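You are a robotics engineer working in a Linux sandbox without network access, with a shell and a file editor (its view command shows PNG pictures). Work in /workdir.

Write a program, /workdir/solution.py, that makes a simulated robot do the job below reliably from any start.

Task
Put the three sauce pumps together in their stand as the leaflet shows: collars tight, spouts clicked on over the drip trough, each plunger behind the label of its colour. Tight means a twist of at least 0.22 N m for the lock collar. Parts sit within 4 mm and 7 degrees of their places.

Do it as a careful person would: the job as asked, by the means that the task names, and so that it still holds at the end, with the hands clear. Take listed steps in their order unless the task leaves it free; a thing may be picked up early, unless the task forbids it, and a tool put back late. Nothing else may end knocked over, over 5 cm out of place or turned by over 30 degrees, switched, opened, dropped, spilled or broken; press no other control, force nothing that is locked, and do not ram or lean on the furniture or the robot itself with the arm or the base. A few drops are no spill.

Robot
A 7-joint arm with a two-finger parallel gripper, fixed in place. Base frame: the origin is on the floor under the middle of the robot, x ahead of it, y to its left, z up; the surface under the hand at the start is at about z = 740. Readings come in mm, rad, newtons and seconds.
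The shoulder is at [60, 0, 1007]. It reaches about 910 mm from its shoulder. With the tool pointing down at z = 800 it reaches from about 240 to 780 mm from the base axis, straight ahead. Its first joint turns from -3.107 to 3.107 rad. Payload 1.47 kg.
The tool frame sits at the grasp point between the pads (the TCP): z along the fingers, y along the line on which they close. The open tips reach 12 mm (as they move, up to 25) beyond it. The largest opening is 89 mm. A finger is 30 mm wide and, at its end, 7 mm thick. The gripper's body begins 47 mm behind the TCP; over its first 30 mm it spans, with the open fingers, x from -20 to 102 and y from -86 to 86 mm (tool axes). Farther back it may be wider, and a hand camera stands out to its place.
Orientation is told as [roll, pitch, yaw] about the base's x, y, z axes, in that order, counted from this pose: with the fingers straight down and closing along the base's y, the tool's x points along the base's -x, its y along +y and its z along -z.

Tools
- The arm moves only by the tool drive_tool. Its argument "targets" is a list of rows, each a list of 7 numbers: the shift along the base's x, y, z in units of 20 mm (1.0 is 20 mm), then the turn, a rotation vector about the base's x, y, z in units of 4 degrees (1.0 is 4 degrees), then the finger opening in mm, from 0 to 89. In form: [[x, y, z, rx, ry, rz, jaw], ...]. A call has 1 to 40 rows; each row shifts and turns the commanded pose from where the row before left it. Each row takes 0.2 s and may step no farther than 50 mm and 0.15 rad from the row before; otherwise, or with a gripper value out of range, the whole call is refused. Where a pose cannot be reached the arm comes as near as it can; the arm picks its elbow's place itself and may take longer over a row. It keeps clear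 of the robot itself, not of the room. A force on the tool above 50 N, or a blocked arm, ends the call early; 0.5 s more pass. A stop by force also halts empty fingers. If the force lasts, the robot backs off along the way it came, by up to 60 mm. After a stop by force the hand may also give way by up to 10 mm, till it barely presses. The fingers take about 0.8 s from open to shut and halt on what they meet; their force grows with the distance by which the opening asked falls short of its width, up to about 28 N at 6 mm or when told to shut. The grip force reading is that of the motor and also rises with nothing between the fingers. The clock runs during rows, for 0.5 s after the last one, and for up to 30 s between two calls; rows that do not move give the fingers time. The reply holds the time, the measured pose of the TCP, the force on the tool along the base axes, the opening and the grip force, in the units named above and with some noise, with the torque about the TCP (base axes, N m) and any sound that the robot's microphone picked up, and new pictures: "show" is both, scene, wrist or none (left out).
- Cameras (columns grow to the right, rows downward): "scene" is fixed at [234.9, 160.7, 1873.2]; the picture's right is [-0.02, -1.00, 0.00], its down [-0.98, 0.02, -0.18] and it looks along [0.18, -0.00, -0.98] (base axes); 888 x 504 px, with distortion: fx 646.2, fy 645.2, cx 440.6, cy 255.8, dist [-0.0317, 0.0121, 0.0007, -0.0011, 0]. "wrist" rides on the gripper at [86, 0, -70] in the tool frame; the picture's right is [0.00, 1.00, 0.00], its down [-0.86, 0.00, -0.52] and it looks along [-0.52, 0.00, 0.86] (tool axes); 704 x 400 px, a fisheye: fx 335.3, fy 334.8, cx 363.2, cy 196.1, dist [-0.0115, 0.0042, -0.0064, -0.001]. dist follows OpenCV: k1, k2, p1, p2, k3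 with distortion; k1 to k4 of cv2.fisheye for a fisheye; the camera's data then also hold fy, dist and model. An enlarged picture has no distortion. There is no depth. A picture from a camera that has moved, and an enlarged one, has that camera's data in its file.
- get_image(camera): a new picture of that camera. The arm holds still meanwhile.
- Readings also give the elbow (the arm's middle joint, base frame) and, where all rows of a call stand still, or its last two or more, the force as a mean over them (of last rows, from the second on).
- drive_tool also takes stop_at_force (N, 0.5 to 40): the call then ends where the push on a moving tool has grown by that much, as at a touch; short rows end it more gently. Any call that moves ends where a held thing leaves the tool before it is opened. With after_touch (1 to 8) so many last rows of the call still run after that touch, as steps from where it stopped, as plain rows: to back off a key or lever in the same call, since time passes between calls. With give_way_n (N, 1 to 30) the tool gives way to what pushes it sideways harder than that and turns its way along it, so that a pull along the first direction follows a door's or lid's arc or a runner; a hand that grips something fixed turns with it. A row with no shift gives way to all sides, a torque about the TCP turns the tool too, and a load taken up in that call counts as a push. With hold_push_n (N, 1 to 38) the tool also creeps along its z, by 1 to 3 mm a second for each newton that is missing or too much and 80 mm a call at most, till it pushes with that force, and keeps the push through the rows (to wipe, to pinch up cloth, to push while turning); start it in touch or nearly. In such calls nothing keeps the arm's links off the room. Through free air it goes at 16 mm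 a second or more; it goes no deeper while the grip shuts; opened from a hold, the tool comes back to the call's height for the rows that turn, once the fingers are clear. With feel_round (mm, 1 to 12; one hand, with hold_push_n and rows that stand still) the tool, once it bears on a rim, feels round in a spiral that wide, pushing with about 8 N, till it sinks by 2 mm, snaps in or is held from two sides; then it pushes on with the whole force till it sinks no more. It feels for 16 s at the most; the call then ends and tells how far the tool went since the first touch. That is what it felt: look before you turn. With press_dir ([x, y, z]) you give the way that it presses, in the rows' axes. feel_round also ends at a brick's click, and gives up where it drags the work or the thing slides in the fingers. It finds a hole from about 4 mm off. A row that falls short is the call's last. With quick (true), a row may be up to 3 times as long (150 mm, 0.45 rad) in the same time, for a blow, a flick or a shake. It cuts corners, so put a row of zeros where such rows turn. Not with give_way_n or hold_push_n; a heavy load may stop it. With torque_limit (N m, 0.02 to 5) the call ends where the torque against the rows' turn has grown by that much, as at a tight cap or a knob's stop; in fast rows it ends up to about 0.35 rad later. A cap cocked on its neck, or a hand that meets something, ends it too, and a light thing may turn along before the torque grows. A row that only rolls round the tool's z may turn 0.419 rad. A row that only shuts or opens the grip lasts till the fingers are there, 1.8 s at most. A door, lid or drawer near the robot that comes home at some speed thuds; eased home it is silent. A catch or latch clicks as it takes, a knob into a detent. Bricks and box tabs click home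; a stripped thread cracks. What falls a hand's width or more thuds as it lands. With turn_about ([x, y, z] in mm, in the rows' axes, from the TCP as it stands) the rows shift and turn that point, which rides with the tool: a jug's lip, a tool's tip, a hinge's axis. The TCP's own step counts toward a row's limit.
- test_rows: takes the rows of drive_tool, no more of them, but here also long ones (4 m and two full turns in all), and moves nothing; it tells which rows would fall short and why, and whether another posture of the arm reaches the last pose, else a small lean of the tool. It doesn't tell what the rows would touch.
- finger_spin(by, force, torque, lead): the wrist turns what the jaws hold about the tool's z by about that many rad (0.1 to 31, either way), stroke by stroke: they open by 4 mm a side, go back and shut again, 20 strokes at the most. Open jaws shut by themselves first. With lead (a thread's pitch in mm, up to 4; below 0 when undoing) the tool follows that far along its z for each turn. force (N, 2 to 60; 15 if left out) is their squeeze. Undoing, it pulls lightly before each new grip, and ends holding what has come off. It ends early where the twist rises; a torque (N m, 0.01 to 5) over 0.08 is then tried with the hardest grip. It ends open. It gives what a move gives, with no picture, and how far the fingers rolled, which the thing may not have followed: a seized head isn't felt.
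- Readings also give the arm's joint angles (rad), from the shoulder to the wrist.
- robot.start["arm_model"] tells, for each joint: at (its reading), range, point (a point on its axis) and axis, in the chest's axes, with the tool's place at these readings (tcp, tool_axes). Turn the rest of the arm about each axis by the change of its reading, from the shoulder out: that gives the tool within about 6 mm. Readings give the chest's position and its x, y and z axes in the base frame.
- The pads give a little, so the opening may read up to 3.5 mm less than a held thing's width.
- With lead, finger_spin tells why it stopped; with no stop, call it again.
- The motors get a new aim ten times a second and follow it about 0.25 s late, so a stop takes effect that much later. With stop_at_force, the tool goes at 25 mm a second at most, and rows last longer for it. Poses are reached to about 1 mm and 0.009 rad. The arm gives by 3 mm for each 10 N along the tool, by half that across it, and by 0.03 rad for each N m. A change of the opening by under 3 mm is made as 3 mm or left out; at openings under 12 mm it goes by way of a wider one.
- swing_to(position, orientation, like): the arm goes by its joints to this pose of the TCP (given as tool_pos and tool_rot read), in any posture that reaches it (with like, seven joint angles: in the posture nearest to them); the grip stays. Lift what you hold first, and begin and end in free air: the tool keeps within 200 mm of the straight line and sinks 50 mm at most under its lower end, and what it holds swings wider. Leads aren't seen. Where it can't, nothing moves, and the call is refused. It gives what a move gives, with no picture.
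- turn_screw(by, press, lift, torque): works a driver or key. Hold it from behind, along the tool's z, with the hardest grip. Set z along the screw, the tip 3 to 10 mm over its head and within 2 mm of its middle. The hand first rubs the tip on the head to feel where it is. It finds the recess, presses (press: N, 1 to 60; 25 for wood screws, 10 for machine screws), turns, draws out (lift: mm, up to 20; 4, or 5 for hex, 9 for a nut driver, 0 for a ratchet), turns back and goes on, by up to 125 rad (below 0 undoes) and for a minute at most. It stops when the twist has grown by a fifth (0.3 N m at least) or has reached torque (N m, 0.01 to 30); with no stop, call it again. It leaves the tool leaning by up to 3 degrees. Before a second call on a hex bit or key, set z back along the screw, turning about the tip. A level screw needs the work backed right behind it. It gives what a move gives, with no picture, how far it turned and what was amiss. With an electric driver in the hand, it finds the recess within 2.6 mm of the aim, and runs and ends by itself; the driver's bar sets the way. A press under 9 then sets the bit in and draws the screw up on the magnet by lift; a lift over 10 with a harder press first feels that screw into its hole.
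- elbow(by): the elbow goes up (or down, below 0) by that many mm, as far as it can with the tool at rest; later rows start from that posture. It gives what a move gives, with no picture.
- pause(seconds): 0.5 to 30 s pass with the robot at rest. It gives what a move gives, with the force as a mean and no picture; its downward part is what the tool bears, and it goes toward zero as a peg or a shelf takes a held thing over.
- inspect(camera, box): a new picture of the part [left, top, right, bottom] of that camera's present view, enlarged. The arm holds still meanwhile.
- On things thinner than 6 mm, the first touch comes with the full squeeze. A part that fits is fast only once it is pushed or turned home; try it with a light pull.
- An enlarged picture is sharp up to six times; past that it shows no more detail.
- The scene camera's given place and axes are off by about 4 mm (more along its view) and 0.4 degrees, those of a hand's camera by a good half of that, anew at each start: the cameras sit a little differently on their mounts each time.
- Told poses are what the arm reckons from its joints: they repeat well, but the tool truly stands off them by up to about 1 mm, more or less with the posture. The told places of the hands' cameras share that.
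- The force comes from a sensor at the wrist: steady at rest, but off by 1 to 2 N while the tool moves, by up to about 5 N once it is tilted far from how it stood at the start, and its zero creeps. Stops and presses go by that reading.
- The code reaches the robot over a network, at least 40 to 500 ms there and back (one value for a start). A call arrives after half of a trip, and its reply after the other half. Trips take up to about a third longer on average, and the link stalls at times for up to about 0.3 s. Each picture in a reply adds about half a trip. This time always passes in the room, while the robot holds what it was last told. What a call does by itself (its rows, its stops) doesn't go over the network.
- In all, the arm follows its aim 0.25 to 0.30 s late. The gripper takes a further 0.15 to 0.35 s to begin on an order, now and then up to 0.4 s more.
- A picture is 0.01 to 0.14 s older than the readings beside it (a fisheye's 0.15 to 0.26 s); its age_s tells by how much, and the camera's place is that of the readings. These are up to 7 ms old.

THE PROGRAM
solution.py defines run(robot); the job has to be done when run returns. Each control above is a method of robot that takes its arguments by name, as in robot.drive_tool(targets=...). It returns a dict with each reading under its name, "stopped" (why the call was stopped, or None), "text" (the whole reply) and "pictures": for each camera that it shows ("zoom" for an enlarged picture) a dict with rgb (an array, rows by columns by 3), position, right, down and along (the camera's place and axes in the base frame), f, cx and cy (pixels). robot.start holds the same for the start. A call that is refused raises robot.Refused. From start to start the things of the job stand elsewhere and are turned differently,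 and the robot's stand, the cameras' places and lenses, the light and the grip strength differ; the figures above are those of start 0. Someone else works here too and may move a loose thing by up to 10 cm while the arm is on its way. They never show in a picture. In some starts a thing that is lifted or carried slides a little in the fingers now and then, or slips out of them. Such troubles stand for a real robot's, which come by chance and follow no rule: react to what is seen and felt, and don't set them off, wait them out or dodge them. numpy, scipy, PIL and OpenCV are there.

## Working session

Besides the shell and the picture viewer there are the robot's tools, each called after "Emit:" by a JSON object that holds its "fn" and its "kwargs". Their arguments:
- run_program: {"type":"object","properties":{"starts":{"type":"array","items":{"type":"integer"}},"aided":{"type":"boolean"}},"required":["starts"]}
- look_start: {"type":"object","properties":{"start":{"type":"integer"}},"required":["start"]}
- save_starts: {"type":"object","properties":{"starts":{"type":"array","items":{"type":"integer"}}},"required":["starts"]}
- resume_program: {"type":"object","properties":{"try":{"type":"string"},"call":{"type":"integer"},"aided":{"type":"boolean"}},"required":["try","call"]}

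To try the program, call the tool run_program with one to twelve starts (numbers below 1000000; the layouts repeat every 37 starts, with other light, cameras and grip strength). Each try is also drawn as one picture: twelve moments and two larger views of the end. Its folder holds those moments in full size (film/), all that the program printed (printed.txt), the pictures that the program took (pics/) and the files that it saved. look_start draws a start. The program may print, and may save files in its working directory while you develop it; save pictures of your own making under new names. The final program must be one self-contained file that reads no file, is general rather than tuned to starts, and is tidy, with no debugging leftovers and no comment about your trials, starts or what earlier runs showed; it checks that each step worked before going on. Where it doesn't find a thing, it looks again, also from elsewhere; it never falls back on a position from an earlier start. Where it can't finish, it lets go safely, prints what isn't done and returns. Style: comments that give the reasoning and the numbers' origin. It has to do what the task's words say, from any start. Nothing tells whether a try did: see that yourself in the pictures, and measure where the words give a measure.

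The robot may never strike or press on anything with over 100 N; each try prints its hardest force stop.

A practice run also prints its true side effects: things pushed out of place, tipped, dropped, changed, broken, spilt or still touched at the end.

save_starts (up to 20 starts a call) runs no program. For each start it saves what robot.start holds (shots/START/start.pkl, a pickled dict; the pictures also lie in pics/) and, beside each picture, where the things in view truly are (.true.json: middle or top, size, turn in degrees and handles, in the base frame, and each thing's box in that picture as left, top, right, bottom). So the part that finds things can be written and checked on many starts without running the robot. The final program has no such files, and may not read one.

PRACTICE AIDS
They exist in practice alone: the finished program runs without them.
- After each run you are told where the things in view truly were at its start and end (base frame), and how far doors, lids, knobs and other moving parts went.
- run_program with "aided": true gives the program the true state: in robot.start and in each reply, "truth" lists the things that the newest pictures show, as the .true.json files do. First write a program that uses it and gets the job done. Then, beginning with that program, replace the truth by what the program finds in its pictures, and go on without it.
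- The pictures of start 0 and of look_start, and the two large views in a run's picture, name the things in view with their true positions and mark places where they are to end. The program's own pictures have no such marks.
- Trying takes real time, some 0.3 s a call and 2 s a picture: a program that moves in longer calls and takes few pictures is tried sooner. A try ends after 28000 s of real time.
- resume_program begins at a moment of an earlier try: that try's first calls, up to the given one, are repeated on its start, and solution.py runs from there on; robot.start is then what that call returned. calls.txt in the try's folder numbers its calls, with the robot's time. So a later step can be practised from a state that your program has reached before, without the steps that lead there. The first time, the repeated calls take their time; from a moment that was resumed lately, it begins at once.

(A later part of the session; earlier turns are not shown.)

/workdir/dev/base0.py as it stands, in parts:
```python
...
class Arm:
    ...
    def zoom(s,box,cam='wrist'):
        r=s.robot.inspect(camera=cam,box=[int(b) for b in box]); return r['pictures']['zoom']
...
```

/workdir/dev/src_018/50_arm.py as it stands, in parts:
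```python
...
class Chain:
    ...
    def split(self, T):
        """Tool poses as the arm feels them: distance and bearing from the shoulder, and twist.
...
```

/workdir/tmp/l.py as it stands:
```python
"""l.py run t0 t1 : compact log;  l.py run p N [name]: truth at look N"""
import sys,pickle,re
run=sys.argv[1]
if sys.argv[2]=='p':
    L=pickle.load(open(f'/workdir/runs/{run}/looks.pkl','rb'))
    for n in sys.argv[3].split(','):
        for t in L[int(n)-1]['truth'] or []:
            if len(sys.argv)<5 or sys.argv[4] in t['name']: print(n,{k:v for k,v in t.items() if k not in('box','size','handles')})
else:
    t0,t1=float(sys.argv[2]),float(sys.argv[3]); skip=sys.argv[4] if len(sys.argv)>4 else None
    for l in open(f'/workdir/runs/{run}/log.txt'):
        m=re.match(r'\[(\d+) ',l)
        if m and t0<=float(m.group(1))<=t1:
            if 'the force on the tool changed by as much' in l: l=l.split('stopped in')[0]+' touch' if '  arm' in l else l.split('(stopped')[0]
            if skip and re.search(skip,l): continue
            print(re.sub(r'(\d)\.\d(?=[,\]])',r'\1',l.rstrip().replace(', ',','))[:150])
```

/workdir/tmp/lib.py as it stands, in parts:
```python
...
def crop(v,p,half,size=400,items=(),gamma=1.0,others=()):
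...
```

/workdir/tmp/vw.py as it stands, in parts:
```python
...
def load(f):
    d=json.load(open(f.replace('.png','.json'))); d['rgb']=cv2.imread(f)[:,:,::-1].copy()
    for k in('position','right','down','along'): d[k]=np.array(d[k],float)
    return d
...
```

View /workdir/runs/018_start168/film.png

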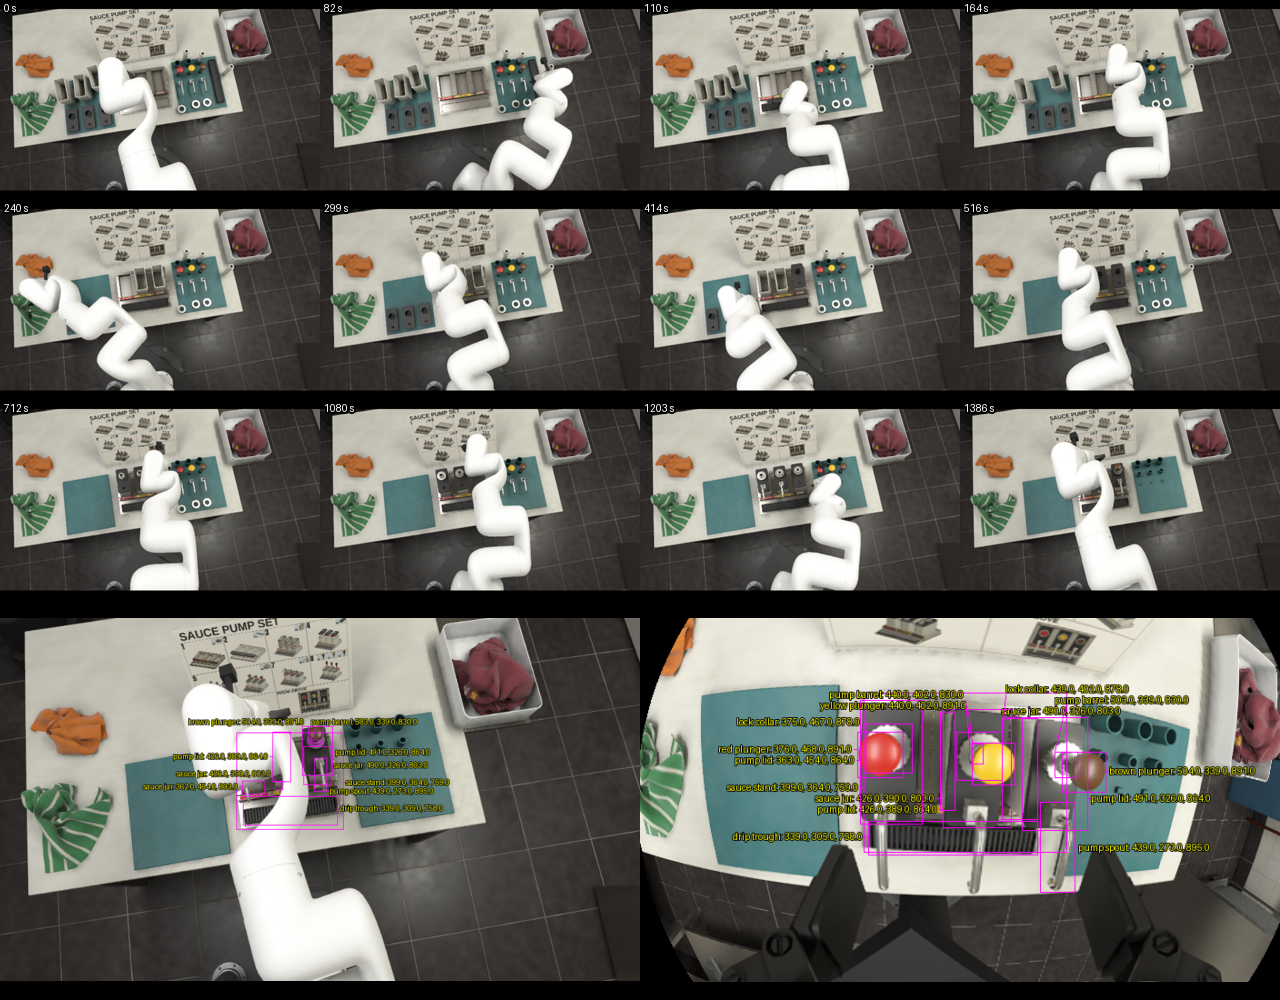

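```bash
cd /workdir; cat > tmp/ends.py <<'E'
import sys,glob
from PIL import Image, ImageDraw
runs=sorted(glob.glob(f'/workdir/runs/{sys.argv[1]}_start*'),key=lambda r:int(r.split('start')[1]))
W=440
out=Image.new('RGB',(4*W,W*((len(runs)+3)//4)))
for k,r in enumerate(runs):
    fs=sorted(glob.glob(r+'/pics/*zoom.png'),key=lambda f:int(f.split('/')[-1].split('_')[0]))
    im=Image.open(fs[int(sys.argv[2]) if len(sys.argv)>2 else -2]).convert('RGB').resize((W,W),Image.LANCZOS)
    ImageDraw.Draw(im).text((4,4),r.split('/')[-1],fill=(255,0,255))
    out.paste(im,(k%4*W,k//4*W))
out.save('/workdir/tmp/a.png')
E
python3 tmp/ends.py 018 -2; for s in 161 169 163; do echo == $s; grep -n -B7 -A3 TROUBLE runs/018_start$s/log.txt | cut -c1-200 | grep -v "found\|sits?" | head -70; done
```

```text
== 161
143-[777 p61]   arm [508.5, 19.5, 899.2] 66.3 [-0.7, -0.4, -0.1] the twist at the wrist rose to the torque asked for []
144-[777 p61] spun 12.78 [1.0, 1.3, -4.5] the twist at the wrist rose to the torque asked for
145-[781 p61] plan collar [317.7, -183.4, 755.2] final [501.3, -70.8, 876.0] 0.0 cost 3.64 w 45.6 59.6 lean 0 0 twist 5 5
146-[785 p62] refined collar 0.99 [317.5, -184.0, 755.1] [-0.2, -0.6, -0.1] 0.16
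147-[791 p63] refined collar 0.99 [317.3, -183.7, 755.1] [-0.2, 0.4, 0.0] 0.2
148-[803 p63] gripped [-0.2, 0.7, 0.1] 35.1 [-0.3, -0.3, -0.1]
149:[807 p63] TROUBLE the fingers did not close on the collar
150-[827 p66] gone? collar [317.3, -183.7, 755.1] 0.01
155-[827 p66] examined [317.3, -183.7, 755.1] missing [] 104.06
156:[827 p66] TROUBLE there is no way to take hold of the collar
157-[860 p69] gone? collar [342.9, -275.6, 755.2] 0.92
== 169
36-[124 p12]   arm [264.0, 374.9, 778.1] 40.0 [0.0, -0.7, 0.1] stopped in row 6: the force on the tool changed by as much as was aske []
37-[124 p12] lowered [-0.0, 0.4, 1.9] [0.0, -0.7, 0.1]
39-[127 p13] plan jar [168.9, 686.2, 802.8] final [413.5, 390.8, 748.2] 0.0 cost 3.31 w 56 70.0 lean 15 15 twist -35 -5
40-[135 p14] refined jar 1.03 [169.4, 685.4, 802.7] [0.5, -0.8, -0.0] 0.16
41-[140 p15] refined jar 1.11 [169.3, 685.4, 802.9] [-0.2, -0.0, 0.2] 0.14
42-[145 p15]   arm [164.6, 681.1, 869.1] 70.4 [-0.1, -0.1, 1.0] stopped in row 11: the force on the tool changed by as much as was ask []
43:[149 p15] TROUBLE the fingers stopped 4 mm short of the jar
44-[160 p18] gone? jar [169.2, 685.4, 802.1] 1.16
--
50-[160 p18] examined [169.3, 685.4, 802.9] missing [] 61.45
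51-[160 p18] plan jar [227.2, 638.5, 802.2] final [413.5, 390.8, 748.2] 0.0 cost 3.17 w 56 70.0 lean 15 15 twist -29 -5
52-[169 p19] refined jar 1.25 [226.6, 638.7, 802.6] [-0.5, 0.3, 0.4] 0.1
53-[174 p20] refined jar 1.18 [226.6, 638.7, 802.8] [-0.0, -0.0, 0.2] 0.04
54-[179 p20]   arm [222.6, 634.7, 868.8] 70.1 [0.3, 0.1, 1.2] stopped in row 11: the force on the tool changed by as much as was ask []
55:[182 p20] TROUBLE the fingers stopped 4 mm short of the jar
56-[189 p23] gone? jar [226.5, 638.6, 802.3] 1.19
--
62-[189 p23] examined [226.6, 638.7, 802.8] missing [] 68.55
63-[189 p23] plan jar [226.2, 639.3, 802.0] final [413.5, 390.8, 748.2] 0.0 cost 4.07 w 56 70.0 lean 15 15 twist -28 -5
64-[198 p24] refined jar 1.27 [226.6, 638.9, 802.8] [0.4, -0.3, 0.8] 0.21
65-[203 p25] refined jar 1.22 [226.4, 638.7, 803.0] [-0.1, -0.3, 0.2] 0.26
66-[208 p25]   arm [249.5, 663.2, 868.8] 70.1 [0.1, 0.0, 0.7] stopped in row 11: the force on the tool changed by as much as was ask []
67:[212 p25] TROUBLE the fingers stopped 4 mm short of the jar
68-[219 p28] gone? jar [226.5, 638.6, 802.2] 1.21
--
74-[219 p28] examined [226.4, 638.7, 803.0] missing [] 75.65
75-[219 p28] plan jar [168.8, 688.2, 802.5] final [413.5, 390.8, 748.2] 0.0 cost 4.03 w 56 70.0 lean 15 15 twist -33 -5
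76-[228 p29] refined jar 1.21 [169.1, 688.0, 802.7] [0.3, -0.1, 0.2] 0.29
77-[233 p30] refined jar 1.2 [169.2, 687.9, 803.0] [0.1, -0.1, 0.3] 0.34
78-[238 p30]   arm [192.1, 712.6, 868.8] 70.1 [0.0, 0.2, 0.9] stopped in row 11: the force on the tool changed by as much as was ask []
79:[241 p30] TROUBLE the fingers stopped 4 mm short of the jar
80-[253 p33] gone? jar [169.3, 688.1, 802.3] 1.16
== 163
72-[312 p25]   arm [400.1, 350.2, 879.5] 60.0 [-0.7, -0.2, -0.4] stopped in row 11: the force on the tool changed by as much as was ask []
73-[312 p25] lowered [0.8, 0.2, -1.0] [-0.7, -0.2, -0.4]
75-[316 p26] plan lid [8.6, 551.9, 761.0] final [333.4, 415.3, 850.7] 0.0 cost 4.17 w 60 74.0 lean 0 0 twist -48 -12
76-[322 p27] refined lid 1.03 [8.6, 551.9, 760.9] [-0.1, -0.0, -0.1] 0.09
77-[327 p28] refined lid 1.03 [8.4, 552.0, 760.8] [-0.2, 0.1, -0.1] 0.06
78-[333 p28]   arm [8.8, 552.3, 784.5] 73.6 [-0.5, -0.4, 0.8] stopped in row 10: the force on the tool changed by as much as was ask []
79:[337 p28] TROUBLE the fingers stopped 7 mm short of the lid
80-[351 p31] gone? lid [8.4, 552.0, 760.8] 0.03
--
105-[442 p38] lowered [-0.1, 0.5, -0.9] [-0.8, -0.4, 1.1]
107-[447 p39] plan barrel [518.8, 332.2, 812.5] final [282.7, 491.3, 766.7] 0.0 cost 1.02 w 24 38.0 lean 0 0 twist -6 -5
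108-[452 p40] refined barrel 1.04 [519.3, 332.8, 812.8] [0.5, 0.6, 0.3] 0.14
109-[458 p41] refined barrel 1.04 [519.3, 333.2, 812.7] [0.1, 0.4, -0.1] 0.12
110-[470 p41] gripped [0.5, 0.5, -0.1] 23.2 [-1.1, -0.5, 0.1]
111-[472 p41]   arm [522.4, 335.3, 911.5] 13.6 [-1.1, -0.6, -0.1] stopped in row 4: the held thing left the tool; the commanded pose is  []
112:[472 p41] TROUBLE the barrel slipped out of the fingers
--
138-[589 p51] lowered [0.7, 1.1, -2.6] [-1.5, -0.8, 1.0]
140-[594 p52] plan barrel [710.8, 319.4, 803.5] final [410.7, 363.9, 766.7] 0.0 cost 1.21 w 24 38.0 lean 15 15 twist 4 -1
141-[599 p53] refined barrel 0.92 [711.1, 319.9, 803.8] [0.3, 0.5, 0.3] 0.14
142-[604 p54] refined barrel 0.93 [711.0, 320.1, 804.0] [-0.1, 0.2, 0.1] 0.19
143-[616 p54] gripped [-0.2, -0.3, 0.6] 23.2 [-1.4, -0.5, 0.9]
144-[619 p54]   arm [711.1, 320.4, 909.6] 14.0 [-1.6, -0.5, 0.9] stopped in row 1: the held thing left the tool; the commanded pose is  []
145:[619 p54] TROUBLE the barrel slipped out of the fingers
```

View /workdir/tmp/a.png

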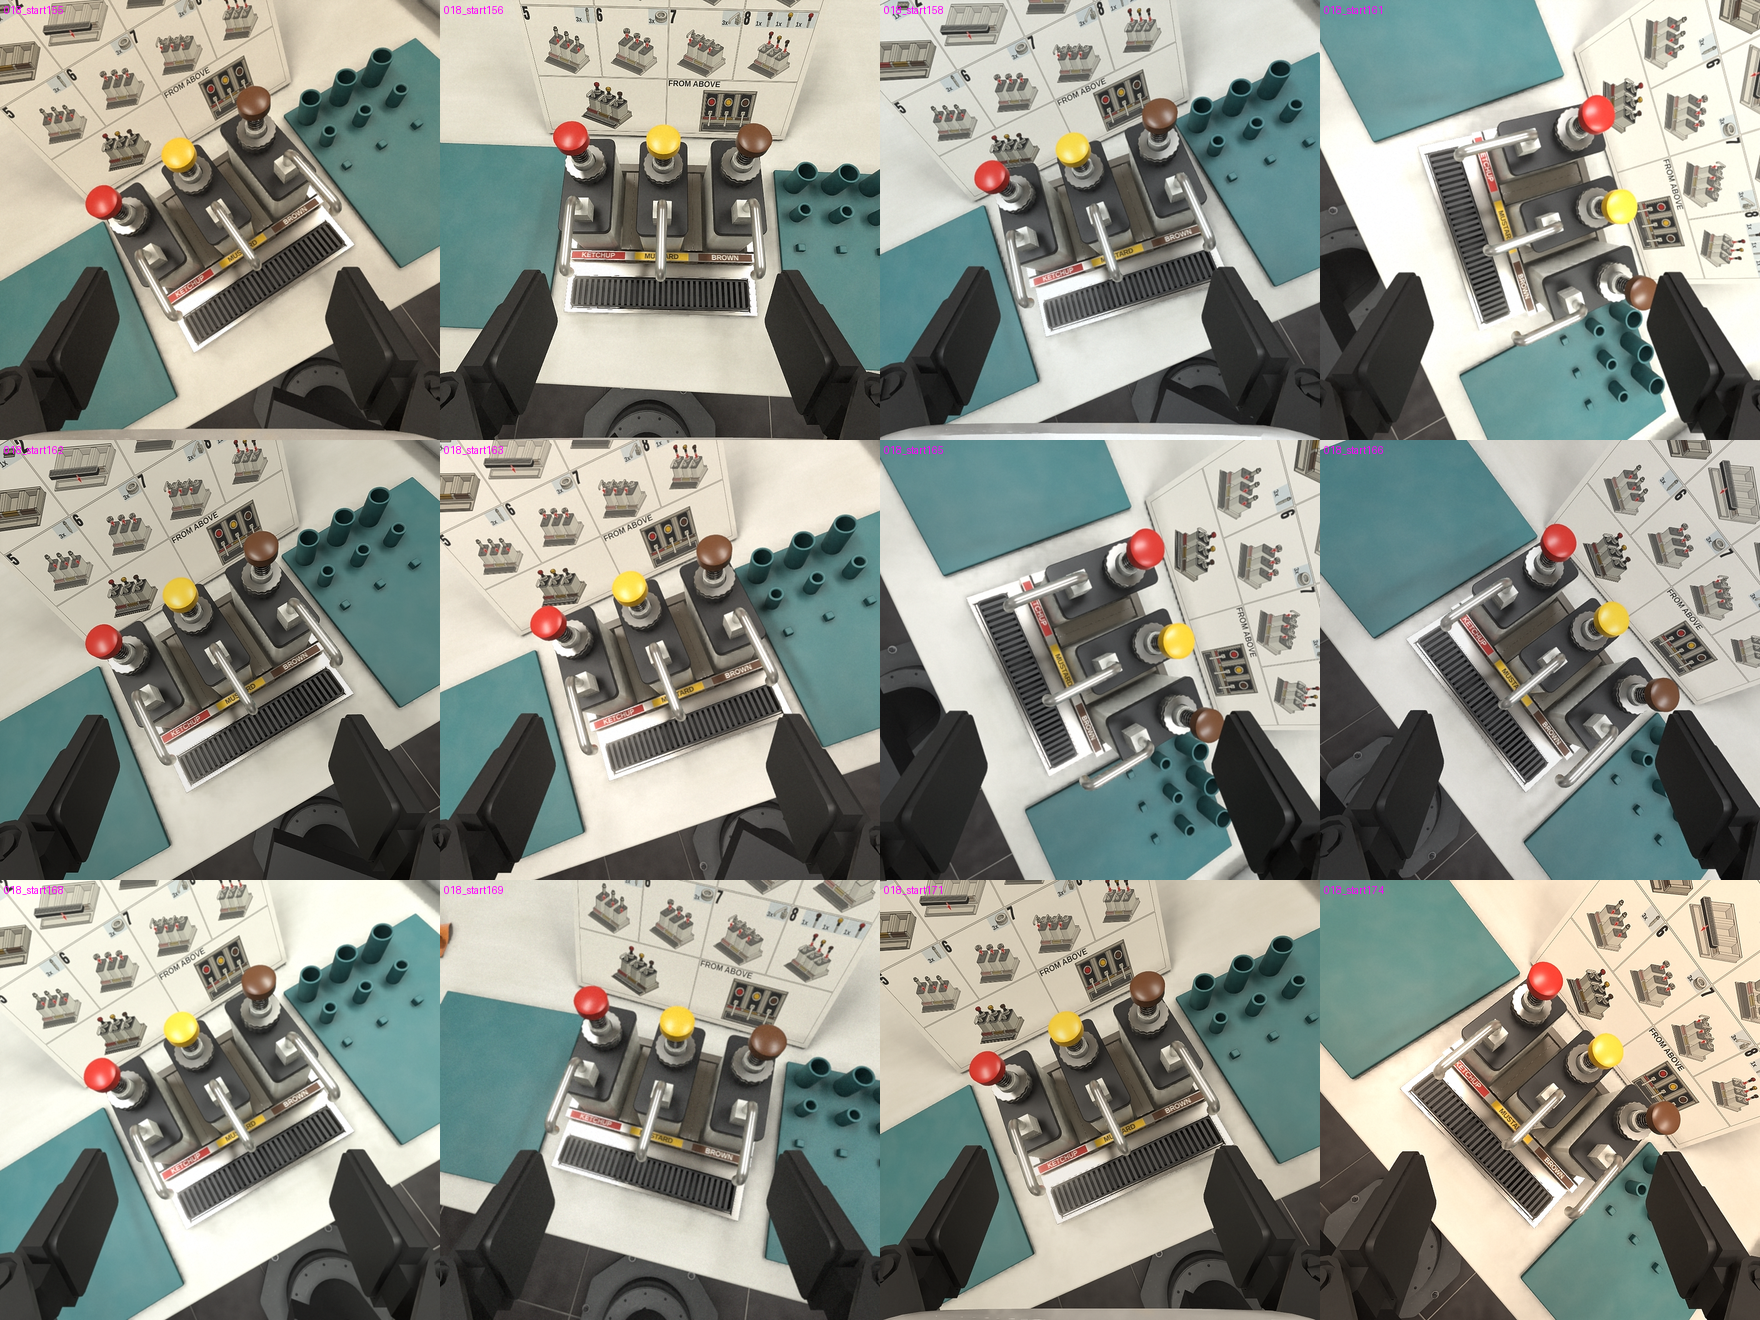

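```bash
cd /workdir; cat src/20_shapes.py
```

```text
# ---------------------------------------------------------------------------------------------
# The parts, measured on enlarged pictures. Each has its origin in the middle of its foot, z up
# and x toward the back of the stand, as it will sit there.
# ---------------------------------------------------------------------------------------------

def line(a, b, sign=0, step=2.5):
    """Edge points: place, direction, and sign (1: brighter on the left, seen from above)."""
    a, b = np.asarray(a, float), np.asarray(b, float)
    n = max(1, round(norm(b - a) / step))
    places = a + (np.arange(n)[:, None] + 0.5) / n * (b - a)
    return np.column_stack([places, np.tile([*unit(b - a), sign], (n, 1))])


def ring(radius, z, x=0.0, y=0.0, sign=0, step=2.0, arc=(0, 360)):
    n = max(2, round(rad(arc[1] - arc[0]) * radius / step))
    a = rad(arc[0] + (np.arange(n) + 0.5) / n * (arc[1] - arc[0]))
    c, s, one = np.cos(a), np.sin(a), np.ones(n)
    return np.column_stack([x + radius * c, y + radius * s, z * one, -s, c, 0 * one, sign * one])


def outline(length, width, z, corner=0.0, x=0.0, y=0.0, sign=0, step=2.5):
    """A level rectangle with rounded corners; sign 1 means that it is brighter inside."""
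    edges = []
    for k, (a, b) in enumerate([(length / 2, width / 2), (width / 2, length / 2)] * 2):
        side = line((a, corner - b, z), (a, b - corner, z), sign, step)
        if corner:
            side = np.vstack([side, ring(corner, z, a - corner, b - corner, sign, step, (0, 90))])
        R = turn(Z, 90 * k)
        edges.append(np.column_stack([side[:, :3] @ R.T + [x, y, 0], side[:, 3:6] @ R.T, side[:, 6]]))
    return np.vstack(edges)


def slim_outline(length, width, z, sign):
    """The outline of something long in y, with more points on its ends: only they place it in y."""
    sides, ends = (outline(length, width, z, 5, sign=sign, step=step) for step in (4.0, 1.3))
    return np.vstack([sides[np.abs(sides[:, 3]) < 0.1], ends[np.abs(ends[:, 3]) > 0.1]])


def uprights(length, width, z, x=0.0, step=2.0):
    return np.vstack([line((x + i * length / 2, j * width / 2, z[0]),
                           (x + i * length / 2, j * width / 2, z[1]), step=step)
                      for i in (-1, 1) for j in (-1, 1)])


def rod(a, b, radius, far_radius=None):
    """Points along a round piece: place, direction, radius, and how the radius grows."""
    points = line(a, b, step=2.0 if far_radius is None else 0.8)[:, :6]
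    slope = 0.0 if far_radius is None else (far_radius - radius) / norm(np.subtract(b, a))
    radii = radius + slope * norm(points[:, :3] - a, axis=1)
    return np.column_stack([points, radii, slope + 0 * radii])


def rounded_rim(radius, z, rounding):
    """A ring of short rods, whose outline is that of a rounded rim from any side."""
    places = [turn(Z, a) @ (radius - rounding, 0, z) for a in range(0, 361, 15)]
    return [(a, b, rounding) for a, b in zip(places, places[1:])]


def bend(x, z, start):
    """The spout's tube on a quarter turn of 12 mm radius about (x, z), as three short rods."""
    places = [(x + 12 * np.cos(a), 0, z + 12 * np.sin(a)) for a in rad(start + np.arange(0, 91, 30))]
    return [(a, b, 5) for a, b in zip(places, places[1:])]


def spots(x, y, z):
    return np.array(list(itertools.product(*map(np.atleast_1d, (x, y, z)))), float)


class Shape:
    """What a thing looks like and what room it takes.

    edges: its fixed edges. fine: those that show only from near. skyline: those that show only
    against the background. rods: round pieces, whose outline depends on the viewpoint; if `boxy`,
    they are just its rounded corners. tone, paint: its colour, and points that show it. par: the
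    share of its edges that a good picture shows. period: the turn about its z after which it looks
    the same (0 if round). fallen: the other ways in which it can come to rest.
    """

    def __init__(self, name, solids, edges, tone, paint, par, fine=(), skyline=(), rods=(),
                 boxy=False, period=360, fallen=()):
        self.name, self.solids, self.par, self.boxy = name, solids, par, boxy
        self.edges, self.fine, self.skyline = (np.vstack([np.zeros((0, 7)), *e])
                                               for e in (edges, fine, skyline))
        self.tone, self.paint, self.period = tone, paint, period
        self.rods = np.vstack([np.zeros((0, 8)), *(rod(*r) for r in rods)])
        self.skin = np.vstack([s.skin() for s in solids])
        self.middle = (self.skin.min(0) + self.skin.max(0)) / 2
        self.radius = norm(self.skin - self.middle, axis=1).max()
        self.likes = np.array([pose(R=turn(Z, a)) for a in range(0, 360, period or 15)])
        self.rests = [self.laid(R) for R in [np.eye(3), *fallen]]

    def laid(self, R):
        """The pose so turned that has the middle over the origin and the lowest point at z = 0."""
        return pose((*(-R @ self.middle)[:2], -(self.skin @ R[2]).min()), R)

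    def leanings(self):
        """All other ways up, about 22 degrees apart, for a part that leans on something."""
        ups = [rest[2, :3] for rest in self.rests]
        for tilt in np.arange(22.5, 180, 22.5):
            for way in np.linspace(0, 360, 4 * round(4 * np.sin(rad(tilt))), endpoint=False):
                up = turn(Z, way) @ turn(Y, tilt) @ Z
                if (self.likes[:, :3, :3] @ up @ np.transpose(ups)).max() < np.cos(rad(12)):
                    ups.append(up)
        return [self.laid(swing(up, Z)) for up in ups[len(self.rests):]]

    def at(self, T):
        return [s.at(T) for s in self.solids]

    def edges_from(self, eye, near=False):
        axis, along, radius, slope = np.split(self.rods, [3, 6, 7], axis=1)
        ahead = ((eye - axis) * along).sum(1, keepdims=True)
        out = eye - axis - ahead * along
        cos = np.clip((radius + slope * ahead) / (norm(out, axis=1, keepdims=True) + 1e-9), -1, 1)
        toward, aside = unit(out) * cos, np.cross(along, unit(out)) * np.sqrt(1 - cos ** 2)
        outlines = []
        for side in (toward - aside, toward + aside):
            real = (side * axis > 0)[:, :2].all(1) if self.boxy else np.abs(cos[:, 0]) < 0.9
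            outlines.append(np.column_stack([axis + radius * side, unit(along + slope * side),
                                             0 * radius])[real])
        beyond = np.cross(self.skyline[:, 3:6], eye - self.skyline[:, :3])[:, 2] > 0
        edges = np.vstack([self.edges, self.fine[:None if near else 0], self.skyline[beyond], *outlines])
        return edges[:, :3], edges[:, 3:6], edges[:, 6]


TABLE, MAT = 740.0, 8.0                 # the table's height and the thickness of its two mats
PITCH = 90.0                            # between the stand's three bays
BAYS = (PITCH, 0.0, -PITCH)
LABELS = [spots([-39.6, -31.4], y + np.linspace(-33, 33, 6), 38) for y in BAYS]
STAND = Shape(
    "stand",
    [box((-113, 113), (-140, 140), (0, 9))]
    + [box(x, (-134.5, 134.5), (0, 38)) for x in ((-41.5, -29.7), (99.7, 111.5))]
    + [box((-41.5, 111.5), (k * a, k * b), (0, 38))
       for a, b in ((32.2, 57.8), (122.2, 134.5)) for k in (-1, 1)],
    [outline(11, 76, 38, x=-35.5, y=y) for y in BAYS]
    + [outline(153, 269, 38, x=35)] + [outline(129.4, 64.4, 38, x=35, y=y) for y in BAYS],
    "coloured", np.vstack(LABELS), 0.65)
SLAT = 8.08                             # between the slats of the trough's grate
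TROUGH = Shape(
    "drip trough",
    [box((-20, 20), (-125, 125), (0, 20))],
    [slim_outline(40, 250, 0, -1)] + [line((-12, y + 2.1 * k, 20), (12, y + 2.1 * k, 20), -k, step=12)
                                      for y in SLAT * (np.arange(30) - 14.5) for k in (-1, 1)],
    "dark", spots([-13, 13], [-120, -112, -60, 0, 60, 112, 120], 15), 0.84, period=180,
    skyline=[slim_outline(40, 250, 19.7, -1)],
    fine=[slim_outline(39.4, 249.4, 20, 1)],
    fallen=[turn(Y, 90), turn(Y, 180)])
JAR = Shape(
    "jar",
    [box((-60, 60), (y - 1.25, y + 1.25), (0, 110)) for y in (-26.75, 26.75)]
    + [box((x - 1.25, x + 1.25), (-28, 28), (0, 110)) for x in (-58.75, 58.75)]
    + [box((-60, 60), (-28, 28), (0, 3))],
    [outline(120, 56, 110, 7, sign=1), outline(115, 51, 110, 4.5, sign=-1), outline(120, 56, 0, 7)],
    "pale", spots([-48, -16, 16, 48], [-18, 18], [15, 100]), 0.75, period=180, boxy=True,
    rods=[((x, y, 4), (x, y, 106), 7) for x in (-53, 53) for y in (-21, 21)],
    fallen=[turn(X, 90), turn(Y, 90), turn(X, 180)])
NECK, PORT = 18.0, -40.0                # where they are along the lid
LID = Shape(
    "lid",
    [box((-62, 62), (-30, 30), (8, 16)), box((-57, 57), (-25, 25), (0, 8)),
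     cylinder((NECK, 0, 16), (NECK, 0, 27), 16), box((PORT - 5, PORT + 5), (-5, 5), (16, 25))],
    [ring(15.7, 27, NECK, sign=1), ring(13.4, 27, NECK, sign=-1), outline(124, 60, 8.7, 8, sign=-1),
     outline(10, 10, 16, x=PORT, sign=-1, step=1.5), ring(13, 0, NECK)],
    "dark", spots([-55, -25, 0, 25, 55], [-24, 24], 12), 0.78,
    skyline=[outline(124, 60, 15.3, 8, sign=-1)],
    fine=[outline(122.6, 58.6, 16, 7.3, sign=1), outline(10, 10, 24, x=PORT, step=1.5),
          uprights(10, 10, (16.5, 23.5), PORT, 1.5)],
    fallen=[turn(Y, 182)])
BARREL = Shape(
    "barrel",
    [cylinder((0, 0, 22), (0, 0, 129), 12), cylinder((0, 0, 113), (0, 0, 116), 16),
     cylinder((0, 0, 17), (0, 0, 22), 8), cylinder((0, 0, 0), (0, 0, 17), 4.3)],
    [ring(12, 129, step=1.5), ring(7.2, 129, sign=-1, step=1.2), ring(16, 116), ring(16, 113, step=3),
     ring(4.3, 0, step=0.8)],
    "pale", np.vstack([ring(10, 127, step=7)[:, :3], ring(8, 100, step=12)[:, :3]]), 0.83, period=0,
    rods=[((0, 0, 24), (0, 0, 112), 12), ((0, 0, 117), (0, 0, 128), 12), ((0, 0, 1), (0, 0, 11), 4.3),
          ((0, 0, 13), (0, 0, 21.5), 5, 11.3)],
    fallen=[turn(Y, 87.5)])
COLLAR = Shape(
    "collar",
    [cylinder((0, 0, 0), (0, 0, 16), 22.8)],
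    [ring(22.3, 16), ring(13.2, 16, step=1.0), ring(22.3, 0)],
    "pale", ring(18, 15, step=8)[:, :3], 0.88, period=0, rods=[((0, 0, 1), (0, 0, 15), 22.5)],
    fallen=[turn(Y, 90), turn(Y, 180)])
SPOUT = Shape(
    "spout",
    [box((-10, 10), (-10, 10), (0, 28)), cylinder((0, 0, 28), (0, 0, 52), 5),
     cylinder((-2, 0, 54), (-72, 0, 54), 5), cylinder((-74, 0, 38), (-74, 0, 52), 5)],
    [outline(20, 20, 28, step=1.3), outline(20, 20, 0), uprights(20, 20, (1, 27))],
    "pale", np.vstack([spots([-7, 7], [-7, 7], [8, 25]), spots([-15, -30, -45, -60], 0, 54)]), 0.85,
    rods=[((0, 0, 30), (0, 0, 42), 5), *bend(-12, 42, 0), ((-12, 0, 54), (-62, 0, 54), 5),
          *bend(-62, 42, 90), ((-74, 0, 38), (-74, 0, 42), 5)],
    fallen=[turn(Y, -29), turn(X, 93), turn(X, -93)])
PLUNGER = Shape(
    "plunger",
    [cylinder((0, 0, 79), (0, 0, 92.5), 17), cylinder((0, 0, 50), (0, 0, 79), 9.2),
     cylinder((0, 0, 0), (0, 0, 50), 6.5)],
    [ring(9, 50, step=1.3), ring(5, 0, step=0.8)],      # the steel rod mirrors too much to show
    "coloured", np.vstack([ring(12, 86, step=8)[:, :3], ring(5, 86, step=8)[:, :3]]), 0.72, period=0,
    rods=[((0, 0, 80), (0, 0, 90), 16.8), *rounded_rim(16.9, 80.5, 1.5), *rounded_rim(16.9, 90.3, 2.2)],
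    fallen=[turn(Y, 82)])

# Things that are only in the way: two mats, one of them with holders, the leaflet and a basket.
HOLDERS = [(x, y, r, top) for x, r, top in ((122, 15.5, 59), (68, 10.5, 43)) for y in (101, 39, -23)]
PEGS = [(14, y, 5, 17) for y in (101, 39, -23)]
TRAY = Shape(
    "tray",
    [box((-150, 150), (-129, 129), (0, MAT))]
    + [cylinder((x, y, MAT), (x, y, top), r) for x, y, r, top in HOLDERS + PEGS],
    [outline(299, 258, MAT, sign=-1)] + [ring(r, top, x, y) for x, y, r, top in HOLDERS],
    "teal", spots(np.linspace(-140, 140, 5), [-66, 8, 70, 122], MAT), 0.6)
PLAIN_MAT = Shape(
    "mat",
    [box((-149, 149), (-130, 130), (0, MAT))],
    [outline(298, 260, MAT, sign=-1)],
    "teal", spots(np.linspace(-140, 140, 7), np.linspace(-122, 122, 7), MAT), 0.5, period=180)
LEAN = turn(Y, 30)
LEAFLET = Shape(
    "leaflet",
    [box((0, 4), (-210, 210), (0, 310)).at(pose(R=LEAN)), box((0, 185), (-210, 210), (0, 4)),
     box((90, 170), (-170, 170), (0, 160))],
    [line(LEAN @ (0, -201, z), LEAN @ (0, 201, z), step=5) for z in (16, 102.5, 189.5)]
    + [line(LEAN @ (0, y, z - 2), LEAN @ (0, y, z + 2), step=1)
       for y in (-201, -100.5, 0, 100.5, 201) for z in (40, 75, 125, 165) if z > 100 or y % 201 == 0],
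    "pale", spots(0, np.linspace(-190, 190, 7), [12, 100]) @ LEAN.T, 0.75)
BASKET = Shape(
    "basket",
    [box((-145, 145), (-110, 110), (0, 88))],
    [outline(288, 218, 88, 20, sign=1, step=4), outline(280, 210, 88, 16, sign=-1, step=4)],
    "pale", outline(284, 214, 88, 18, step=50)[:, :3], 0.75, period=180)


# ---------------------------------------------------------------------------------------------
# The hand, in the tool frame.
# ---------------------------------------------------------------------------------------------

OPEN = 89.0
CAMERA = pose((86, 0, -70), np.array([[0, -0.856, -0.517], [1, 0, 0], [0, -0.517, 0.856]]))


def tip(jaw):
    """How far the finger tips reach beyond the TCP. They swing on links of 55 mm, which gives
    the stated 12 mm when open and 25 mm at the most."""
    return np.sqrt(55.0 ** 2 - (jaw / 2 - 9.0) ** 2) - 30.0


def hand_solids(jaw):
    """What the hand hides from its own camera."""
    end, solids = tip(jaw), [box((-22, 22), (-52, 52), (-150, -45))]
    for side in (-1, 1):
        solids += [box((-15, 15), (side * jaw / 2, side * (jaw / 2 + 7)), (end - 40, end)),
                   box((-10, 10), (side * jaw / 2, side * (jaw / 2 + 14)), (end - 40, end - 14)),
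                   box((-16, 16), (side * (jaw / 2 - 8), side * (jaw / 2 + 34)), (end - 80, end - 40))]
    return solids


def hand_balls(jaw):
    """The hand and wrist as balls (x, y, z, radius); the first FINGER_BALLS are the fingers."""
    end, half = tip(jaw), jaw / 2
    fingers = [(x, half + 3.5, end - z, 3.5) for x in (-11.5, -4, 4, 11.5)
               for z in (3.5, 11, 19, 27, 35)]
    fingers += [(x, half + 9.5, end - z, 4) for x in (-6, 6) for z in (19, 27, 35)]
    links = [(x, half + y, end - z, 8) for x in (-8, 8)
             for y, z in ((10, 47), (18, 57), (26, 67), (33, 80), (0, 56))]
    body = [(0, y, -67, 20) for y in (-33, -16, 0, 16, 33)]
    body += [(0, y, z, r) for y in (-22, 22) for z, r in ((-90, 30), (-115, 36))]
    body += [(0, 0, z, 48) for z in (-150, -185, -220, -255)]
    body += [(86, 0, -70, 23), (68, 0, -92, 10), (54, 0, -106, 10)]
    both = np.array([1, -1, 1, 1])
    return np.vstack([fingers, fingers * both, links, links * both, body])


FINGER_BALLS = 52
```

```bash
cd /workdir; python3 tmp/l.py 018_start169 240 330 | cut -c1-190; echo; python3 tmp/l.py 018_start161 780 880 | cut -c1-190; echo;  python3 tmp/l.py 018_start163 316 380 | cut -c1-190; echo; python3 tmp/l.py 018_start166 660 760 | cut -c1-190
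```

```text
[241 p30] TROUBLE the fingers stopped 4 mm short of the jar
[253 p33] gone? jar [169,688,802] 1.16
[253 p33] sits? drip trough 1.13 [-0,-0,-1] 0.39 -0.05
[253 p33] sits? jar 0.34 [-0,-1,0] 1.51 0.25
[253 p33] sits? jar 0.0 [0,0,0] 0.0 0.0
[253 p33] sits? jar 0.0 [0,0,0] 0.0 0.0
[253 p33] found jar [169,688,802] 0.04 1.16
[253 p33] examined [169,687,803] missing [] 82.44
[253 p33] plan jar [228,638,802] final [413,390,748] 0.0 cost 4.16 w 56 63.0 lean 0 0 twist -31 -6
[262 p34] refined jar 1.19 [227,639,802] [-0,0,0] 0.07
[267 p35] refined jar 1.18 [227,639,803] [-0,-0,0] 0.06
[275 p35] gripped [0,-0,0] 56.1 [0,0,0]
[282 p36] load jar 1.06 1.06 [-0,-1,0] [-0,-0,0]
[282 p36] base stand 1.38 [-0,0,0] 0.19
[293 p36]   arm [385,364,853] 56.1 [-0,0,0]  touch
[293 p36] lowered [0,0,-0] [-0,0,0]
[297 p37] sits? jar 0.96 [0,-0,-0] 0.37 -0.1
[297 p37] plan jar [169,688,802] final [351,457,748] 0.0 cost 2.08 w 56 70.0 lean 0 0 twist -36 -16
[302 p38] refined jar 1.26 [169,687,803] [-0,-0,0] 0.04
[307 p39] refined jar 1.23 [168,687,803] [-0,-0,0] 0.11
[317 p39] gripped [-0,-0,-0] 56.1 [-0,0,0]
[324 p40] load jar 1.09 1.1 [0,-0,-0] [0,-0,0]
[324 p40] base stand 1.29 [-0,-0,0] -0.13

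[781 p61] plan collar [317,-183,755] final [501,-70,876] 0.0 cost 3.64 w 45.6 59.6 lean 0 0 twist 5 5
[785 p62] refined collar 0.99 [317,-184,755] [-0,-0,-0] 0.16
[791 p63] refined collar 0.99 [317,-183,755] [-0,0,0] 0.2
[803 p63] gripped [-0,0,0] 35.1 [-0,-0,-0]
[807 p63] TROUBLE the fingers did not close on the collar
[827 p66] gone? collar [317,-183,755] 0.01
[827 p66] sits? drip trough 1.11 [1,-0,-2] 0.65 0.33
[827 p66] sits? barrel 0.0 [0,0,0] 0.0 0.0
[827 p66] sits? collar 0.49 [0,1,-0] 1.57 0.0
[827 p66] found collar [343,-276,752] 0.39 0.93
[827 p66] examined [317,-183,755] missing [] 104.06
[827 p66] TROUBLE there is no way to take hold of the collar
[860 p69] gone? collar [342,-275,755] 0.92
[860 p69] sits? drip trough 0.0 [0,0,0] 0.0 0.0
[860 p69] sits? barrel 0.0 [0,0,0] 0.0 0.0
[860 p69] sits? collar 0.0 [0,0,0] 0.0 0.0
[860 p69] found collar [343,-275,753] 0.52 0.93
[860 p69] examined [343,-276,752] missing [] 115.44
[860 p69] plan collar [343,-275,753] final [501,-70,876] 0.0 cost 7.06 w 45.6 59.6 lean 31 30 twist 60 51
[872 p70] refined collar 1.02 [343,-275,755] [0,0,1] 0.02

[316 p26] sits? lid 1.05 [0,0,-1] 0.35 -0.1
[316 p26] plan lid [8,551,761] final [333,415,850] 0.0 cost 4.17 w 60 74.0 lean 0 0 twist -48 -12
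[322 p27] refined lid 1.03 [8,551,760] [-0,-0,-0] 0.09
[327 p28] refined lid 1.03 [8,552,760] [-0,0,-0] 0.06
[333 p28]   arm [8,552,784] 73.6 [-0,-0,0]  touch
[337 p28] TROUBLE the fingers stopped 7 mm short of the lid
[351 p31] gone? lid [8,552,760] 0.03
[351 p31] sits? jar 0.0 [0,0,0] 0.0 0.0
[351 p31] sits? jar 0.0 [0,0,0] 0.0 0.0
[351 p31] sits? lid 0.0 [0,0,0] 0.0 0.0
[351 p31] sits? drip trough 0.0 [0,0,0] 0.0 0.0
[351 p31] sits? lid 0.0 [0,0,0] 0.0 0.0
[351 p31] sits? lid 0.0 [0,0,0] 0.0 0.0
[351 p31] found lid [53,505,763] 0.78 1.14
[351 p31] examined [8,552,760] missing [] 41.85
[351 p31] plan lid [53,505,763] final [333,415,850] 0.0 cost 4.07 w 60 74.0 lean 1 0 twist -28 -12
[358 p32] refined lid 1.01 [53,505,760] [0,-0,-2] 0.11
[363 p33] refined lid 1.0 [53,505,760] [-0,0,-0] 0.11
[375 p33] gripped [-0,-0,0] 60.0 [-0,0,0]

[661 p60]   arm [534,233,899] 66.7 [-0,0,0] the twist at the wrist rose to the torque asked for []
[661 p60] spun 12.67 [-0,-1,-4] the twist at the wrist rose to the torque asked for
[664 p60] plan collar [368,-142,755] final [537,144,876] 0.0 cost 3.69 w 45.6 59.6 lean 0 0 twist -20 -1
[670 p61] refined collar 1.03 [368,-143,755] [0,-0,-0] 0.18
[676 p62] refined collar 1.04 [368,-142,755] [-0,0,0] 0.22
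[687 p62] gripped [0,0,0] 44.1 [-0,0,2]
[690 p62]   arm [371,-144,833] 33.6 [-0,-0,0] stopped in row 2: the held thing left the tool; the commanded pose is  []
[690 p62] TROUBLE the collar slipped out of the fingers
[709 p65] sits? drip trough 1.11 [0,0,-0] 0.79 -0.2
[709 p65] sits? barrel 0.0 [0,0,0] 0.0 0.0
[709 p65] sits? barrel 0.0 [0,0,0] 0.0 0.0
[709 p65] sits? collar 0.0 [0,0,0] 0.0 0.0
[709 p65] sits? collar 0.0 [0,0,0] 0.0 0.0
[709 p65] found collar [372,-139,754] 0.06 1.03
[709 p65] examined [368,-141,814] missing [] 105.7
[709 p65] plan collar [368,-81,755] final [537,144,876] 0.0 cost 4.04 w 45.6 59.6 lean 0 0 twist -31 -1
[718 p66] refined collar 1.01 [368,-81,755] [-0,0,-0] 0.19
[724 p67] refined collar 1.02 [368,-81,755] [0,0,0] 0.24
[735 p67] gripped [-0,-0,-0] 44.1 [0,-0,0]
[741 p68] load collar 1.0 1.0 [1,-1,-0] [-0,-0,-0]
[741 p68] base lid 1.16 [-0,0,-0] -0.01
[751 p68]   arm [531,141,901] 44.1 [0,-0,0]  touch
[751 p68] lowered [0,-0,-1] [0,-0,0]
[754 p69] sits? collar 0.96 [1,0,-0] 1.09 -0.01
```

```bash
cd /workdir; ls shots/0 shots/0/pics start0/pics; python3 - <<'E'
import json,glob
f=glob.glob('/workdir/shots/0/pics/*scene*.true.json')[0]
d=json.load(open(f))
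print(json.dumps(d)[:3000])
E
cat tmp/tr.py
```

```text
shots/0:
pics
start.pkl

shots/0/pics:
000_scene.json
000_scene.png
000_scene.true.json
000_wrist.json
000_wrist.png
000_wrist.true.json

start0/pics:
000_scene.json
000_scene.png
000_wrist.json
000_wrist.png
{"time_s": 0.0, "things": [{"name": "sauce stand", "centre": [495.0, 140.0, 759.0], "size": [280.0, 226.0, 38.0], "yaw": -86.0, "tilt": 0, "foot_top_z": [740.0, 778.0], "box": [366, 155, 534, 297]}, {"name": "sauce jar", "centre": [618.0, 544.0, 803.0], "size": [56.0, 120.0, 110.0], "yaw": 1.0, "tilt": 0, "foot_top_z": [748.0, 858.0], "box": [168, 127, 256, 181]}, {"name": "sauce jar", "centre": [549.0, 440.0, 803.0], "size": [56.0, 120.0, 110.0], "yaw": -89.0, "tilt": 0, "foot_top_z": [748.0, 858.0], "box": [249, 148, 297, 233]}, {"name": "sauce jar", "centre": [551.0, 352.0, 803.0], "size": [56.0, 120.0, 110.0], "yaw": -89.0, "tilt": 0, "foot_top_z": [748.0, 858.0], "box": [303, 145, 347, 231]}, {"name": "pump lid", "centre": [399.0, 437.0, 761.0], "size": [60.0, 124.0, 27.0], "yaw": -89.0, "tilt": 0, "foot_top_z": [748.0, 775.0], "box": [263, 247, 298, 318]}, {"name": "pump lid", "centre": [397.0, 525.0, 761.0], "size": [60.0, 124.0, 27.0], "yaw": -89.0, "tilt": 0, "foot_top_z": [748.0, 775.0], "box": [211, 248, 248, 321]}, {"name": "pump barrel", "centre": [602.0, -83.0, 812.0], "size": [32.0, 32.0, 129.0], "yaw": -90.0, "tilt": 0, "foot_top_z": [748.0, 877.0], "box": [568, 136, 593, 166]}, {"name": "red plunger", "centre": [548.0, -83.0, 794.0], "size": [34.0, 33.0, 93.0], "yaw": -90.0, "tilt": 0, "foot_top_z": [748.0, 841.0], "box": [570, 171, 592, 194]}, {"name": "pump barrel", "centre": [602.0, -145.0, 812.0], "size": [32.0, 32.0, 129.0], "yaw": -90.0, "tilt": 0, "foot_top_z": [748.0, 877.0], "box": [603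, 135, 630, 165]}, {"name": "yellow plunger", "centre": [548.0, -145.0, 794.0], "size": [34.0, 33.0, 93.0], "yaw": -90.0, "tilt": 0, "foot_top_z": [748.0, 841.0], "box": [606, 171, 629, 194]}, {"name": "pump lid", "centre": [401.0, 349.0, 761.0], "size": [60.0, 124.0, 27.0], "yaw": -89.0, "tilt": 0, "foot_top_z": [748.0, 775.0], "box": [313, 244, 349, 316]}, {"name": "pump barrel", "centre": [641.0, -280.0, 804.0], "size": [32.0, 32.0, 129.0], "yaw": -95.0, "tilt": 0, "foot_top_z": [740.0, 869.0], "box": [670, 113, 707, 149]}, {"name": "brown plunger", "centre": [548.0, -207.0, 794.0], "size": [34.0, 33.0, 93.0], "yaw": -90.0, "tilt": 0, "foot_top_z": [748.0, 841.0], "box": [640, 170, 665, 193]}, {"name": "drip trough", "centre": [480.0, -282.0, 758.0], "size": [250.0, 40.0, 20.0], "yaw": 0.0, "tilt": 0, "foot_top_z": [748.0, 768.0], "box": [666, 160, 704, 299]}, {"name": "lock collar", "centre": [367.0, -83.0, 756.0], "size": [46.0, 46.0, 16.0], "yaw": -90.0, "tilt": 0, "foot_top_z": [748.0, 764.0], "box": [564, 281, 592, 307]}, {"name": "pump spout", "centre": [459.0, -83.0, 776.0], "size": [20.0, 89.0, 59.0], "yaw": -90.0, "tilt": 3, "foot_top_z": [744.0, 808.0], "box": [567, 215, 584, 264]}]}
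import json,pickle,numpy as np
def things(i):
    out=[]
    for c in ('scene','wrist'):
        for t in json.load(open(f'shots/{i}/pics/000_{c}.true.json'))['things']:
            if not any(t['name']==o['name'] and t['centre']==o['centre'] for o in out): out.append(t)
    return out
if __name__=='__main__':
  for i in range(37):
    T=things(i); d=pickle.load(open(f'shots/{i}/start.pkl','rb'))
    s=d['pictures']['scene']; w=d['pictures']['wrist']
    tr=[t for t in T if t['name']=='drip trough']
    st=[t for t in T if t['name']=='sauce stand']
    print(i,'tool',d['tool_pos'],'chest',d['chest position'][2],'cam',s['position'],round(s['f']),s['rgb'].shape[:2],s['model'],'w',round(w['f']),w['rgb'].shape[:2],w['model'][:4],'tr',tr and (tr[0]['centre'],tr[0]['yaw']),'st',st and (st[0]['centre'],st[0]['yaw']))
```

```bash
cd /workdir; python3 -c "
from PIL import Image
im=Image.open('start0/pics/000_scene.png'); print(im.size)
im.crop((160,80,760,400)).resize((1800,960),Image.LANCZOS).save('tmp/a.png')"
```

```text
(888, 504)
```

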